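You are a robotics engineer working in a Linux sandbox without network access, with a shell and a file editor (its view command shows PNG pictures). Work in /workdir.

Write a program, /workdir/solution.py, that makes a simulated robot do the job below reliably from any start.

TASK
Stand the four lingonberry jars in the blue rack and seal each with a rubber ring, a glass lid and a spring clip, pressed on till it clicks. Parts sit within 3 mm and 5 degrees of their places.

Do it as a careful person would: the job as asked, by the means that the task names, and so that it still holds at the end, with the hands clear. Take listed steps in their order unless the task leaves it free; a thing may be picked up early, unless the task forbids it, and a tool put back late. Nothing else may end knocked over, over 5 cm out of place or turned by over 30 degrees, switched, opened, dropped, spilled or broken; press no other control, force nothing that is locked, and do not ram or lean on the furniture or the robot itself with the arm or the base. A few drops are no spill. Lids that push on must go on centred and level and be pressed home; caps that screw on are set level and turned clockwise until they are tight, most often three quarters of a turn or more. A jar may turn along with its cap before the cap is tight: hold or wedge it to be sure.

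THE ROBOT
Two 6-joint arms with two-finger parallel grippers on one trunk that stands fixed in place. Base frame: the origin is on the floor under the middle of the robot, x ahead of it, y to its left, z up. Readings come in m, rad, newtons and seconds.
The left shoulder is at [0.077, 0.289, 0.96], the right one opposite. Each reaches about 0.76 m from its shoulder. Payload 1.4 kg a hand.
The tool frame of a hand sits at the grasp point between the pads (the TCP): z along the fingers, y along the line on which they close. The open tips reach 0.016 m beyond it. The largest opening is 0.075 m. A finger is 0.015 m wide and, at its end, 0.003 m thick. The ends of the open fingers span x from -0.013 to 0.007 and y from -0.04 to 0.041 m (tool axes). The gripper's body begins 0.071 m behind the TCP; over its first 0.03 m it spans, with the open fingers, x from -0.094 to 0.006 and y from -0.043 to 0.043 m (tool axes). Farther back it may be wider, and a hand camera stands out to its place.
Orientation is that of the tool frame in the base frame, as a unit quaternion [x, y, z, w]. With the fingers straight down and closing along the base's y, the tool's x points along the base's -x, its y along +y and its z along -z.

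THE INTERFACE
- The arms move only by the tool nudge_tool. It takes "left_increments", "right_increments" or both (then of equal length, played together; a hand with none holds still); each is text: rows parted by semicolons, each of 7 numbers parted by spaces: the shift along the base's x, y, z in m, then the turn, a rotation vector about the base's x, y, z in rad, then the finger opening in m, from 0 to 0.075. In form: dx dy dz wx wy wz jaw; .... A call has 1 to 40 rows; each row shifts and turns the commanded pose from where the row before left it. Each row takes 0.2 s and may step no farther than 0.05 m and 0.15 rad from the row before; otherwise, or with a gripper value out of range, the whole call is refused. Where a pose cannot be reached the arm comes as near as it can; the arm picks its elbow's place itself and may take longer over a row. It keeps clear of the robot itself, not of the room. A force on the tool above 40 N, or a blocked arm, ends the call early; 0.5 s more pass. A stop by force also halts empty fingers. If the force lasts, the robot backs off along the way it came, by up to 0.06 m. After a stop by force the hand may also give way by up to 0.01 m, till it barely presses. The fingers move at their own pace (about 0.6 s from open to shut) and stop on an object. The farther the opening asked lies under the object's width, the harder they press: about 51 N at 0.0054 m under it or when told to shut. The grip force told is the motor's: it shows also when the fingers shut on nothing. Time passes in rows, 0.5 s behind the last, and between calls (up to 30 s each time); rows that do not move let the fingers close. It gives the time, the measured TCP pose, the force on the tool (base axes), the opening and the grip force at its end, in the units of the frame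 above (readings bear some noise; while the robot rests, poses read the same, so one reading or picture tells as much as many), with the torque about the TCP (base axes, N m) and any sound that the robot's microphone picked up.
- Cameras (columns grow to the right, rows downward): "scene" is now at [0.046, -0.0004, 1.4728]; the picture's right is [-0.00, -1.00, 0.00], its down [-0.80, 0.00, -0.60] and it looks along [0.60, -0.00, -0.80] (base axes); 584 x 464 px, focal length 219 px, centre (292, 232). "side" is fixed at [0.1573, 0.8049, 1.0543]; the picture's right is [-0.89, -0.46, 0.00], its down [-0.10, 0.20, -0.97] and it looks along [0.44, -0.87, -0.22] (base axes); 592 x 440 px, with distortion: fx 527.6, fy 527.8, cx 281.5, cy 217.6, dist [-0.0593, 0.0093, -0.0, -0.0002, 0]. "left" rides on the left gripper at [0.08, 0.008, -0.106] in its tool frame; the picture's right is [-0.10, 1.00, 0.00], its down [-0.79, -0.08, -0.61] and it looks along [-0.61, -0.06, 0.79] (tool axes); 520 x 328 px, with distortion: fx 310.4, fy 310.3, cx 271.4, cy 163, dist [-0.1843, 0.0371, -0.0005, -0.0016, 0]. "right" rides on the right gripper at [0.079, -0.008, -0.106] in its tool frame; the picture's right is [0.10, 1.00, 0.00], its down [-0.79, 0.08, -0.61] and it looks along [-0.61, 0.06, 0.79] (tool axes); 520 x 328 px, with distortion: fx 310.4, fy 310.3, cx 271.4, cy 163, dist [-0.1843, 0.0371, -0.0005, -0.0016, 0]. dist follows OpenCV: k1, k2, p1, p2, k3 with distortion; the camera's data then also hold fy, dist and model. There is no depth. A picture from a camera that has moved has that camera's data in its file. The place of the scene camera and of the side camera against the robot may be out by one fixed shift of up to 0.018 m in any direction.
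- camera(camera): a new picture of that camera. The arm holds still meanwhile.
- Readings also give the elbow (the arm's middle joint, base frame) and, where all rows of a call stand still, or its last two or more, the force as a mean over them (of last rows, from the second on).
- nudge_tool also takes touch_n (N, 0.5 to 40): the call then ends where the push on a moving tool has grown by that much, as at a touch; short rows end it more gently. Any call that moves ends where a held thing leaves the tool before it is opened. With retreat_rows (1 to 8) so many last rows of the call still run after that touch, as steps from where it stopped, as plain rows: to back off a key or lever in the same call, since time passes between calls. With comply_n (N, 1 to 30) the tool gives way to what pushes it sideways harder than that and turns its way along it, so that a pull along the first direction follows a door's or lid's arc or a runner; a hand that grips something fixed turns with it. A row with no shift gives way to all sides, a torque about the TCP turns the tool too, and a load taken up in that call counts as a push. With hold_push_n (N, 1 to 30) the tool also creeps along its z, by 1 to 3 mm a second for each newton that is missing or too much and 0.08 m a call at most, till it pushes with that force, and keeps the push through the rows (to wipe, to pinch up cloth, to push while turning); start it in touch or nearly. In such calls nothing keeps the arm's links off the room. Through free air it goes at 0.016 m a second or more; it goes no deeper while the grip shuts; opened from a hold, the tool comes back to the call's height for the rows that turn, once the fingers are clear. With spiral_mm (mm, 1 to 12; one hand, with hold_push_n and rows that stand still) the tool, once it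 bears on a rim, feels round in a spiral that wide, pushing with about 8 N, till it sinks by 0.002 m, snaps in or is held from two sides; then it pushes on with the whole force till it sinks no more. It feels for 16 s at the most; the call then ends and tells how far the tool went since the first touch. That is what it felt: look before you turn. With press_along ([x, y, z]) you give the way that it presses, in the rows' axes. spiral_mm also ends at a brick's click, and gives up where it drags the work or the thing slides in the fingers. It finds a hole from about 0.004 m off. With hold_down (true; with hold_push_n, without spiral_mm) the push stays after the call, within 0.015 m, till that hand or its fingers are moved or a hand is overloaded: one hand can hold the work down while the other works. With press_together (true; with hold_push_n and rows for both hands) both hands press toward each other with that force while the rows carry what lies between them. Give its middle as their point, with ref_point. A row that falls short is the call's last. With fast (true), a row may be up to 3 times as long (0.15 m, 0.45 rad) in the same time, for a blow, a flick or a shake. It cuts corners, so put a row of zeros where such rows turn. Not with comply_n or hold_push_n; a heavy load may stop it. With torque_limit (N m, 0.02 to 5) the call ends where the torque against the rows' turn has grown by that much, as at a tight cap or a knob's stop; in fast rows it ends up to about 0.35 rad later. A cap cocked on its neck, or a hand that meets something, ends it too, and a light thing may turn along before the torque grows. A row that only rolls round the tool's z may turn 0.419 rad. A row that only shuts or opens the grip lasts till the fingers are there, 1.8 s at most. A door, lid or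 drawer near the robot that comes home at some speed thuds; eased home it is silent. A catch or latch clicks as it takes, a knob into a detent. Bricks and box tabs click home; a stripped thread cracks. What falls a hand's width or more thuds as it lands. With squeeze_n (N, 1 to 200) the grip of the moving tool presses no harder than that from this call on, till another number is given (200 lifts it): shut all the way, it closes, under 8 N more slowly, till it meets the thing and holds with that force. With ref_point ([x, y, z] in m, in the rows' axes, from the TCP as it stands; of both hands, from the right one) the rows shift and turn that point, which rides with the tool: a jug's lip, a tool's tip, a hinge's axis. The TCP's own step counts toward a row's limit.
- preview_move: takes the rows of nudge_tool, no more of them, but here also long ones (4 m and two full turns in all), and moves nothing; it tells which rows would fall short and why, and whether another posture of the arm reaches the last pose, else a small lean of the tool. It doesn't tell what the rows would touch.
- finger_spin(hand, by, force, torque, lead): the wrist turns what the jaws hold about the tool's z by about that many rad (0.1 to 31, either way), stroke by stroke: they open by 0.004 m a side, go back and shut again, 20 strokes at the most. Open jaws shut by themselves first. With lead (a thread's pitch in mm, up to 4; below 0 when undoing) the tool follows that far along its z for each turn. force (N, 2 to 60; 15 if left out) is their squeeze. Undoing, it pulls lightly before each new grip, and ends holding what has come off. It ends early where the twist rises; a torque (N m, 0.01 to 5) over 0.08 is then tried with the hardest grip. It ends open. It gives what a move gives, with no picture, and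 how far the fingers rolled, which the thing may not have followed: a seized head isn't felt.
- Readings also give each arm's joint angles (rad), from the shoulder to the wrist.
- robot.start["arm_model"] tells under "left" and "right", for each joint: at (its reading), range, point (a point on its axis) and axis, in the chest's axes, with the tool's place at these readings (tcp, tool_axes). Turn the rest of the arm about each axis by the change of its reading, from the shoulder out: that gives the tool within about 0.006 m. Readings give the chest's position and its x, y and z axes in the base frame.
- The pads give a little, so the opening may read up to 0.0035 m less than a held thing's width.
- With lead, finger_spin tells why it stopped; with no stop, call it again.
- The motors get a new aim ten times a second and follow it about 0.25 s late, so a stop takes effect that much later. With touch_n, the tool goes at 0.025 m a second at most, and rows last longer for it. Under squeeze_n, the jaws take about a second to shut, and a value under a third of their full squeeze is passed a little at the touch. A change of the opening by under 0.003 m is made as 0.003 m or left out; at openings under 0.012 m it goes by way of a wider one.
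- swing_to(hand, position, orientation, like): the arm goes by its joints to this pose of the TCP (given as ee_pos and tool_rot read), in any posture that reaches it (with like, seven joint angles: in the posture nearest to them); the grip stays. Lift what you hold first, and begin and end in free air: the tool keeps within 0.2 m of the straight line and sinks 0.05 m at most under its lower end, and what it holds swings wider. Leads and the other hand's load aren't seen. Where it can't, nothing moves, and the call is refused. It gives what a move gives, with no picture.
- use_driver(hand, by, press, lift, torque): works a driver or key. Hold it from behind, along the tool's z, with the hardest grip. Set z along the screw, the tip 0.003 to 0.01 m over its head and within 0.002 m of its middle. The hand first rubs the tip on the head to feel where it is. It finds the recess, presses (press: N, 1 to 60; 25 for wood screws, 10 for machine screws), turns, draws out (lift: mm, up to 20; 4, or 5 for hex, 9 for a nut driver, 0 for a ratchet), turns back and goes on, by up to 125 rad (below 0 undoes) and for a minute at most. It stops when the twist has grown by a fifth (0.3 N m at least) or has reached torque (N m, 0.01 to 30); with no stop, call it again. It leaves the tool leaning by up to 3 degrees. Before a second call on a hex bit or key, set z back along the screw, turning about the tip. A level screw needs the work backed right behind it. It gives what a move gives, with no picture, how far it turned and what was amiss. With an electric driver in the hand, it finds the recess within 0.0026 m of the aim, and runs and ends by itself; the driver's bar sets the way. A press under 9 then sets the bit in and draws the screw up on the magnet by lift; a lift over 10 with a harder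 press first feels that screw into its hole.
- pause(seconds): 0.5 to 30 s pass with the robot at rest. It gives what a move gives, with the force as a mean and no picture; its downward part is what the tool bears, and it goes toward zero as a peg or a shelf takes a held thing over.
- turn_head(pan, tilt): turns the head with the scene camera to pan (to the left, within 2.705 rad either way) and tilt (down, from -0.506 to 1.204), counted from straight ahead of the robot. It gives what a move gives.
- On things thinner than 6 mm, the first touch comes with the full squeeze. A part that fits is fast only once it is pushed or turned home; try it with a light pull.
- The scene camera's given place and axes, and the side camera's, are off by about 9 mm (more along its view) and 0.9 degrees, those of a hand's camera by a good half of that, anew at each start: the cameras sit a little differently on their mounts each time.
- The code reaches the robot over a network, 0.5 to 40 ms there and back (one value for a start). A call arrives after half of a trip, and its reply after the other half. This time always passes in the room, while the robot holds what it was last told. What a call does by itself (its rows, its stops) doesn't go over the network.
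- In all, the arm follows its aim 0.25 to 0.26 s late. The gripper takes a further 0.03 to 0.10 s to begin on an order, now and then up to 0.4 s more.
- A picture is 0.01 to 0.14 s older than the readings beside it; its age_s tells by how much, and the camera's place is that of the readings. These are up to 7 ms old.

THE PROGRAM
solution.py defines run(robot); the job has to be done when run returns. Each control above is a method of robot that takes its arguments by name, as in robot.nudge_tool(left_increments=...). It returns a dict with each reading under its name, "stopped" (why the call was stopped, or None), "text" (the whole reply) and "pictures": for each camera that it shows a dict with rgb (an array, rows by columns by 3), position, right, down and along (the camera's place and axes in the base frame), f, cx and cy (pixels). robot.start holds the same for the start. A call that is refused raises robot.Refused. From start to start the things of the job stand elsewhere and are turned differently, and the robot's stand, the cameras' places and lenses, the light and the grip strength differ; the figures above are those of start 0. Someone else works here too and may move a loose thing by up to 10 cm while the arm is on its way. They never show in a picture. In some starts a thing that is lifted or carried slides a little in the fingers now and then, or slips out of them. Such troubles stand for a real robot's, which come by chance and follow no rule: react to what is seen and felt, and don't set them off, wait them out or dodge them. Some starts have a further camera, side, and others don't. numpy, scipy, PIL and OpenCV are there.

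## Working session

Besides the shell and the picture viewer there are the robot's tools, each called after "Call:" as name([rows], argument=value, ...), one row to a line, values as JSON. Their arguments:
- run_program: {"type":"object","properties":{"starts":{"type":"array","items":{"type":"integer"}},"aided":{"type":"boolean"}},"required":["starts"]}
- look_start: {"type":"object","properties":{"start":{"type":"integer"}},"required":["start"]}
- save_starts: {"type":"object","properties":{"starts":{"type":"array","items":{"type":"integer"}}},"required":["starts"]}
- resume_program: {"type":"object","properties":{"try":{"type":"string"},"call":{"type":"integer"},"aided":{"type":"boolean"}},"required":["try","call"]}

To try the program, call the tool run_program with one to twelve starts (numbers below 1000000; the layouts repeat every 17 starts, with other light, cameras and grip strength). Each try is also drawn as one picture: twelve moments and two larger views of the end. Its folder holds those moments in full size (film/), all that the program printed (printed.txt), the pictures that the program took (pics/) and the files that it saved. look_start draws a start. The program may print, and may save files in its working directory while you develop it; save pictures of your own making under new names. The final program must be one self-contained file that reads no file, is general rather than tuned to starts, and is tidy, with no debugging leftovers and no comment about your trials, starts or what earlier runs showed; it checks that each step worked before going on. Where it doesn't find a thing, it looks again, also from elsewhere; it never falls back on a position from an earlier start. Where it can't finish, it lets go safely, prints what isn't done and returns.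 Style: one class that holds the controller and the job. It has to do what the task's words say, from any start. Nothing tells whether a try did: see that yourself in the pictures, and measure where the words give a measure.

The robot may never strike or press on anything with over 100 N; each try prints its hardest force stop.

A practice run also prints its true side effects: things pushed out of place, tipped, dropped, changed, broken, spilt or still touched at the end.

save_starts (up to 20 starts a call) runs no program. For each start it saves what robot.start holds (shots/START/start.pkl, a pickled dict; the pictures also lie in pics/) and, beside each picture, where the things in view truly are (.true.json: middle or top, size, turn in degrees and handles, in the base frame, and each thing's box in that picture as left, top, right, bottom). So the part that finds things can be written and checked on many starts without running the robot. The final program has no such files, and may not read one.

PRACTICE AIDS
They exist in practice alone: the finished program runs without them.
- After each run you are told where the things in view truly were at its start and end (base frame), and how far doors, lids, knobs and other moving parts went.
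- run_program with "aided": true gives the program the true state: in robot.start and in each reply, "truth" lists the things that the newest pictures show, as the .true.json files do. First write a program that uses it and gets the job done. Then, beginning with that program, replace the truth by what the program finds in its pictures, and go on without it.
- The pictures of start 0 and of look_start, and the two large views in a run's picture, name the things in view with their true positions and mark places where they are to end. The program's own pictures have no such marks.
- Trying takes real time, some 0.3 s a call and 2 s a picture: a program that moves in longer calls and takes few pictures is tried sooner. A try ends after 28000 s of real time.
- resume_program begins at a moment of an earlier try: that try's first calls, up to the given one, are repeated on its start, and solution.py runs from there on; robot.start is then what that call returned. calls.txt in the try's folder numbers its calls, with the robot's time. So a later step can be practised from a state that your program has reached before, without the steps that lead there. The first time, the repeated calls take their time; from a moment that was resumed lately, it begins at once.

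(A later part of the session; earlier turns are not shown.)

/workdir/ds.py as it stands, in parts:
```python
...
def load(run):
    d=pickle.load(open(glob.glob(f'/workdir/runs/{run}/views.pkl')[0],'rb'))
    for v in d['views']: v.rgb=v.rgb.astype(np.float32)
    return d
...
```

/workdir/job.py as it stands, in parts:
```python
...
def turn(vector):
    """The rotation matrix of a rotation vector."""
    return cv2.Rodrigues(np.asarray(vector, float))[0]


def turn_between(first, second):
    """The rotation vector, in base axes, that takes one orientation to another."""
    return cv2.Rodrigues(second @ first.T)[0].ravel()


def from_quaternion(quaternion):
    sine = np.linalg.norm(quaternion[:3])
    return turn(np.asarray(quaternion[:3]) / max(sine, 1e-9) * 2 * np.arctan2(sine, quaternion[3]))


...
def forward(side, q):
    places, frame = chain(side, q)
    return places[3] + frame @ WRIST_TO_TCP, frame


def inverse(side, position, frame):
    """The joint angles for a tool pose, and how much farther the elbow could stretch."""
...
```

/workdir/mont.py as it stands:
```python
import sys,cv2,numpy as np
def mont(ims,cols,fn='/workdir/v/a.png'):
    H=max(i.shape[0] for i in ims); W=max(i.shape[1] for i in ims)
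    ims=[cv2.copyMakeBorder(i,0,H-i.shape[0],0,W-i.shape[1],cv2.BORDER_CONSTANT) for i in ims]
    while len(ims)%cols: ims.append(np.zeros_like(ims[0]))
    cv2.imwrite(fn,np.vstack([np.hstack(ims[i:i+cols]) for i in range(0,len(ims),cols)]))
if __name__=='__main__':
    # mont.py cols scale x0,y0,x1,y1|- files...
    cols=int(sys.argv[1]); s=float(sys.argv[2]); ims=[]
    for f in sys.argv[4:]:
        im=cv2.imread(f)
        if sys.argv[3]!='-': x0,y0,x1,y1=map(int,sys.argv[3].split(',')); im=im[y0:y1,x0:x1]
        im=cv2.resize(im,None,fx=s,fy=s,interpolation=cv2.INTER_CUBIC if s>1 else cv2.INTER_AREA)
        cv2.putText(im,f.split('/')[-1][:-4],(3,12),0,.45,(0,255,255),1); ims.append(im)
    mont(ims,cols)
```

View /workdir/v/a.png

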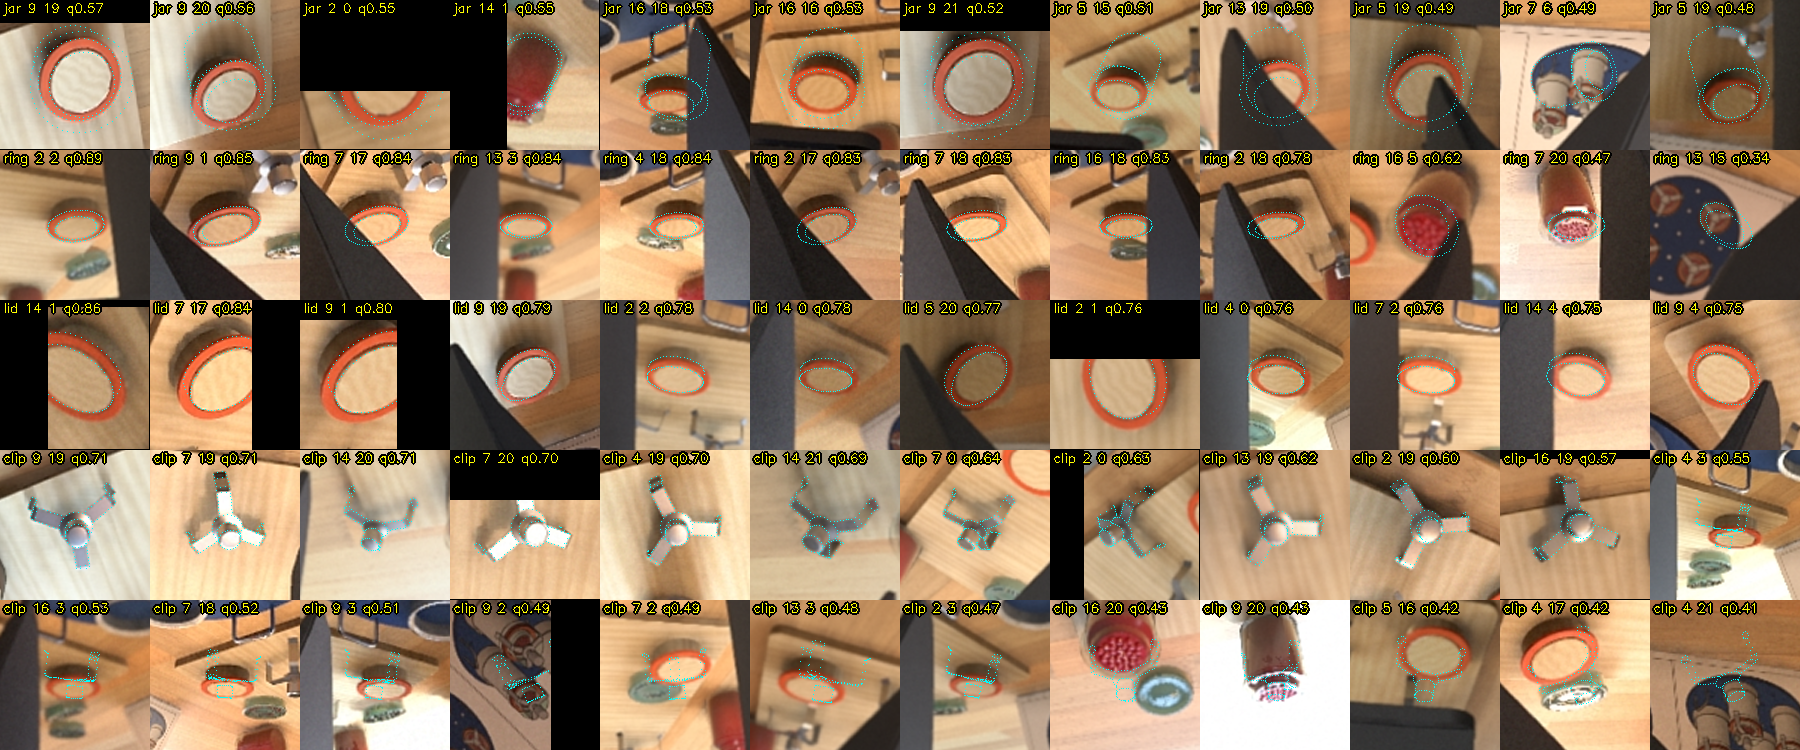

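```bash
cd /workdir && for r in 023_start0 024_start0 025_start0 026_start0 027_start0; do echo $r; ls runs/$r/pics | grep png | tr '\n' ' '; echo; done; python3 mont.py 4 1 - $(ls runs/023_start0/pics/*_right.png runs/025_start0/pics/*_right.png runs/027_start0/pics/*_right.png | grep -v /000_ | tail -16)
```

```text
023_start0
029_right.png 035_right.png 037_right.png 040_right.png 042_right.png 
024_start0
043_right.png 044_scene.png 051_right.png 052_left.png 055_right.png 056_left.png 058_right.png 059_left.png 
025_start0
061_left.png 062_scene.png 066_right.png 068_right.png 069_left.png 074_right.png 078_right.png 085_right.png 086_left.png 094_right.png 095_left.png 097_right.png 101_right.png 104_right.png 111_right.png 112_left.png 
026_start0
114_left.png 115_scene.png 119_right.png 124_right.png 132_right.png 133_left.png 137_right.png 138_left.png 143_right.png 144_left.png 148_right.png 149_left.png 154_right.png 155_left.png 158_right.png 159_left.png 
027_start0
160_scene.png 161_right.png 165_right.png 166_left.png 171_right.png 172_left.png 176_right.png 177_left.png 180_right.png 181_left.png 
```

View /workdir/v/a.png

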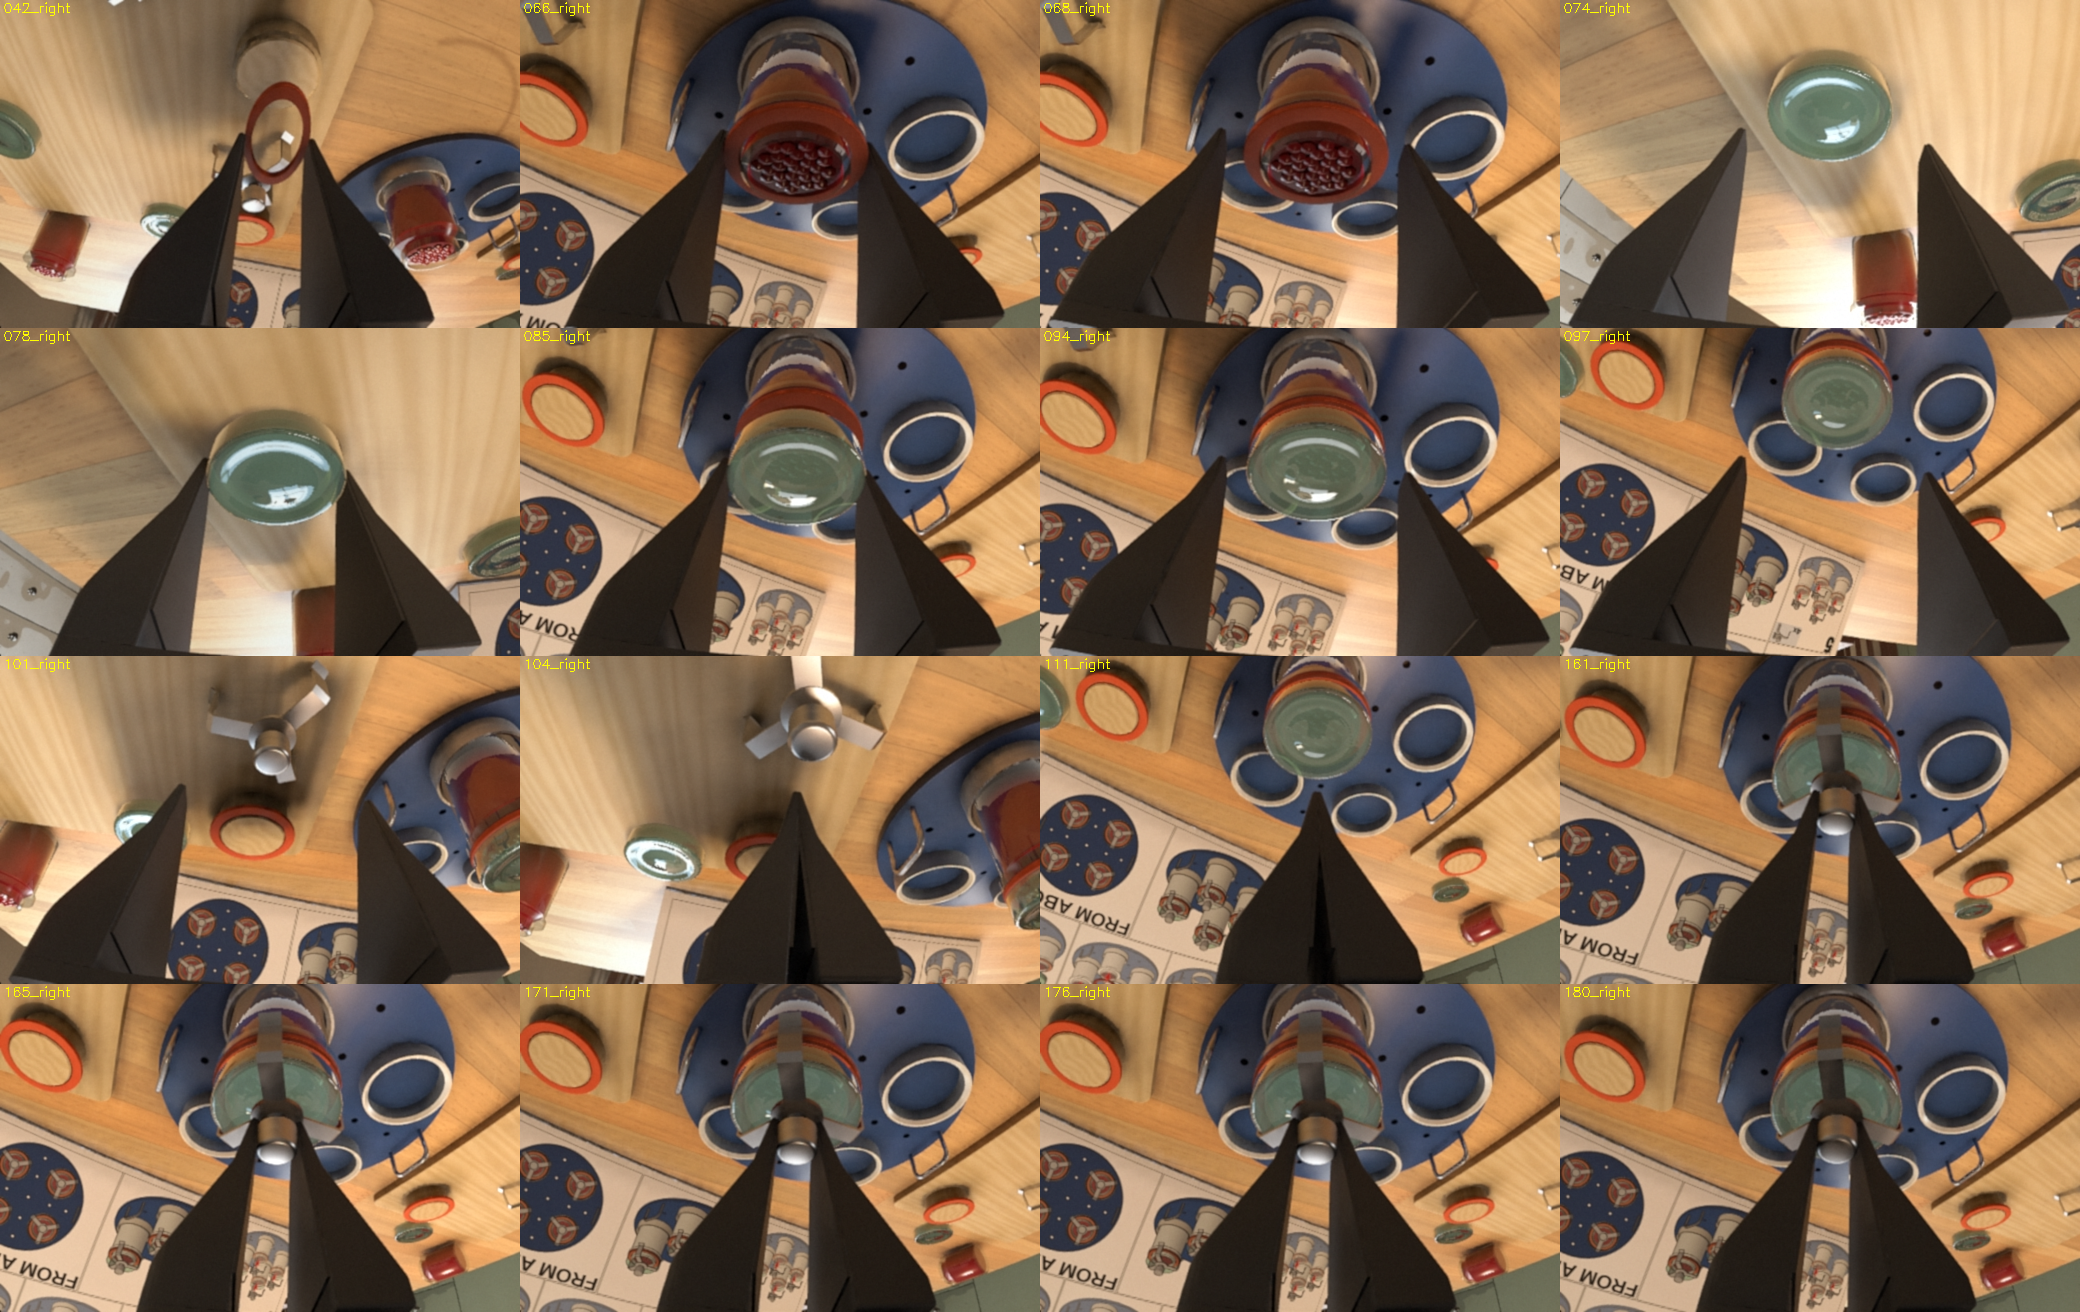

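```bash
cd /workdir && sed -n 1,60p dev.py | cut -c1-200 | grep -n "class Rec" -A16; python3 - <<'E'
import pickle,numpy as np
from job import *
np.set_printoptions(precision=3,suppress=True,linewidth=200)
L=pickle.load(open('runs/027_start0/log.pkl','rb'))
print(type(L),len(L)); print([ (k,type(v)) for k,v in (L[1].items() if isinstance(L[1],dict) else enumerate(L[1]))])
E
cut -c1-200 runs/027_start0/out.txt | head -30
```

```text
13:class Rec:
14-    def __init__(s,robot):
15-        s._r=robot; s.start=robot.start; s.Refused=robot.Refused; s.log=[('start',{},robot.start)]
16-    def __getattr__(s,name):
17-        f=getattr(s._r,name)
18-        def g(**k):
19-            r=f(**k); s.log.append((name,k,r)); return r
20-        return g
21-    def save(s,fn='log.pkl'): pickle.dump(s.log,open(fn,'wb'))
22-def azim(h,p): return np.arctan2(p[1]-(.3 if h=='left' else -.3),p[0]-.06)
23-class Bot:
24-    def __init__(s,robot):
25-        s.r=robot; s.last=robot.start; s.jaw={h:min(.075,robot.start[h+'_gripper_width']) for h in('left','right')}
26-        s.cmd={h:s.pose(h) for h in s.jaw}
27-    def pose(s,h): return np.array(s.last[h+'_ee_pos']),Rot.from_quat(s.last[h+'_tool_rot']).as_matrix()
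28-    def play(s,h,poses,jaw=None,tail=0,**k):
29-        if jaw is not None: s.jaw[h]=jaw
<class 'list'> 22
[(0, <class 'str'>), (1, <class 'dict'>), (2, <class 'dict'>)]
down 163.5 [ 0.4679 -0.1202  0.8469] [ 23.6 -12.9   0.3] err [1.8 0.9 5.8] F [-0.1, -0.6, 10.0] w 0.0151 5.8  
      clip ([0.467, -0.114, 0.827], 6.0, 0)
[-0.11, 0.16, 0.01] ([0.468, -0.12, 0.821], -43.0, 0) ([0.467, -0.121, 0.784], -38.0, 0)
down 165.0 [ 0.4679 -0.1199  0.8464] [ 23.7 -13.3   0.2] err [ 1.8  1.2 13.2] F [-5.8, -2.9, 12.0] w 0.0151 5.8  
      clip ([0.467, -0.114, 0.827], 6.0, 0)
[-0.01, 0.02, 0.0] ([0.468, -0.12, 0.821], -43.0, 0) ([0.467, -0.121, 0.784], -38.0, 0)
down 166.7 [ 0.4678 -0.1196  0.8459] [ 23.8 -13.8   0.2] err [ 1.7  1.5 20.8] F [-1.2, -0.2, 16.8] w 0.0151 5.9  
      clip ([0.467, -0.114, 0.827], 6.0, 0)
[-0.1, 0.23, 0.06] ([0.468, -0.12, 0.821], -43.0, 0) ([0.467, -0.121, 0.784], -38.0, 0)
down 168.2 [ 0.4682 -0.1199  0.8452] [ 23.7 -13.8   0.1] err [ 2.1  1.1 28.1] F [-3.3, -1.3, 18.4] w 0.0151 5.9  
      clip ([0.467, -0.114, 0.827], 6.0, 0)
[-0.09, 0.19, 0.01] ([0.468, -0.12, 0.821], -43.0, 0) ([0.467, -0.121, 0.784], -38.0, 0)
down 169.8 [ 0.4682 -0.1198  0.8444] [ 23.7 -13.8   0.2] err [ 2.1  1.3 35.2] F [-6.1, -3.0, 21.3] w 0.0151 6.2  
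      clip ([0.467, -0.114, 0.827], 6.0, 0)
[-0.11, 0.2, 0.01] ([0.468, -0.12, 0.821], -43.0, 0) ([0.467, -0.121, 0.784], -38.0, 0)
down 171.3 [ 0.4683 -0.1206  0.8431] [ 23.7 -13.7   0.2] err [ 2.2  0.5 42. ] F [-4.4, -1.9, 25.8] w 0.0151 5.9  ['heard: snap']
      clip ([0.466, -0.114, 0.826], 6.0, 0)
[-0.15, 0.28, -0.02] ([0.468, -0.12, 0.821], -43.0, 0) ([0.467, -0.121, 0.784], -38.0, 0)
down 172.8 [ 0.4682 -0.1204  0.8427] [ 23.8 -13.8   0.2] err [ 2.1  0.7 49.5] F [-6.1, -2.7, 28.3] w 0.0151 6.1  
      clip ([0.466, -0.114, 0.826], 6.0, 0)
[-0.24, 0.32, -0.02] ([0.468, -0.12, 0.821], -43.0, 0) ([0.467, -0.12, 0.784], -38.0, 0)
down 174.4 [ 0.4672 -0.1206  0.8389] [ 23.7 -13.5   0.3] err [ 1.1  0.4 53.7] F [-9.3, -3.8, 28.6] w 0.0151 6.4  
      clip ([0.466, -0.114, 0.826], 5.0, 0)
[-0.19, 0.19, 0.0] ([0.468, -0.12, 0.821], -43.0, 0) ([0.467, -0.12, 0.784], -38.0, 0)
down 175.9 [ 0.467  -0.1206  0.8372] [ 23.7 -13.1   0.3] err [ 0.9  0.5 60.1] F [-5.5, -3.1, 32.9] w 0.0151 6.2  
      clip ([0.466, -0.114, 0.826], 5.0, 0)
[-0.19, 0.29, 0.0] ([0.468, -0.12, 0.821], -43.0, 0) ([0.467, -0.12, 0.784], -38.0, 0)
down 177.4 [ 0.4676 -0.1205  0.8371] [ 23.8 -13.4   0.3] err [ 1.5  0.6 68. ] F [-9.8, -4.9, 35.3] w 0.0151 6.3  
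      clip ([0.467, -0.114, 0.826], 5.0, 0)
[-0.2, 0.32, -0.01] ([0.468, -0.12, 0.821], -43.0, 0) ([0.467, -0.12, 0.784], -38.0, 0)
```

```bash
cd /workdir && python3 - <<'E'
import pickle,numpy as np
from job import *
np.set_printoptions(precision=3,suppress=True,linewidth=200)
L=pickle.load(open('runs/027_start0/log.pkl','rb'))
r=L[0][2]; P=np.array(r['right_ee_pos']); R=from_quaternion(r['right_tool_rot'])
def jac(side,q):
    p,f=forward(side,q); return np.array([np.r_[forward(side,q+d)[0]-p,turn_between(f,forward(side,q+d)[1])]/1e-4 for d in 1e-4*np.eye(6)])
A=[];B=[]
for n,k,r in L[1:]:
    if n!='nudge_tool' or 'right_increments' not in k: continue
    for row in k['right_increments'].split(';'):
        x=np.array(row.split(),float); P=P+x[:3]; R=turn(x[3:6])@R
    qc=inverse(-1,P,R)[0]; qm=inverse(-1,np.array(r['right_ee_pos']),from_quaternion(r['right_tool_rot']))[0]
    tau=-jac(-1,qm)@np.r_[r['right_contact_force'],r['right_torque']]; A.append(qc-qm); B.append(tau); print((qc-qm)*1e3,tau)
A=np.array(A);B=np.array(B)
for j in range(6): print(j,np.polyfit(A[:,j],B[:,j],1))
E
```

```text
[ -0.012   5.857  13.868 -12.186   0.26   -0.131] [ 0.218  4.057  2.285 -0.117 -0.087  0.026]
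[ -0.808  21.387  16.976 -24.937  -1.044  -0.852] [ 0.133  4.388  1.044 -1.398 -0.018 -0.008]
[ -2.592  40.729  14.997 -31.964  -1.076  -0.362] [-0.197  6.816  3.756 -0.212  0.115  0.022]
[ -1.021  49.114  31.858 -59.473  -2.496  -0.538] [-0.077  7.275  3.454 -0.727  0.069 -0.02 ]
[ -0.526  62.353  39.761 -78.293  -0.792  -0.299] [ 0.111  8.131  3.164 -1.468 -0.002 -0.008]
[   0.207   73.077   49.503 -101.08    -2.183    0.649] [ 0.002 10.183  4.854 -0.998  0.044 -0.05 ]
[   0.537   85.822   59.35  -123.383    0.095    2.645] [ 0.021 10.966  4.829 -1.479 -0.013 -0.042]
[   0.259   96.655   59.499 -138.152    0.517    0.405] [-0.132 10.771  3.885 -2.183  0.039 -0.037]
[  -0.583  102.981   76.748 -168.145   -0.617   -0.65 ] [ 0.27  12.966  6.062 -1.333 -0.061 -0.006]
[   0.156  121.508   76.487 -181.991    1.1      2.224] [ 0.237 13.395  5.159 -2.422 -0.034 -0.034]
[  -2.386  154.547   98.673 -247.562    0.519    1.421] [ 0.292  1.687  2.053  0.963 -0.071  0.022]
0 [11.056  0.086]
1 [25.736  6.335]
2 [22.497  2.586]
3 [ 0.107 -1.023]
4 [-32.295  -0.018]
5 [-9.4   -0.008]
```

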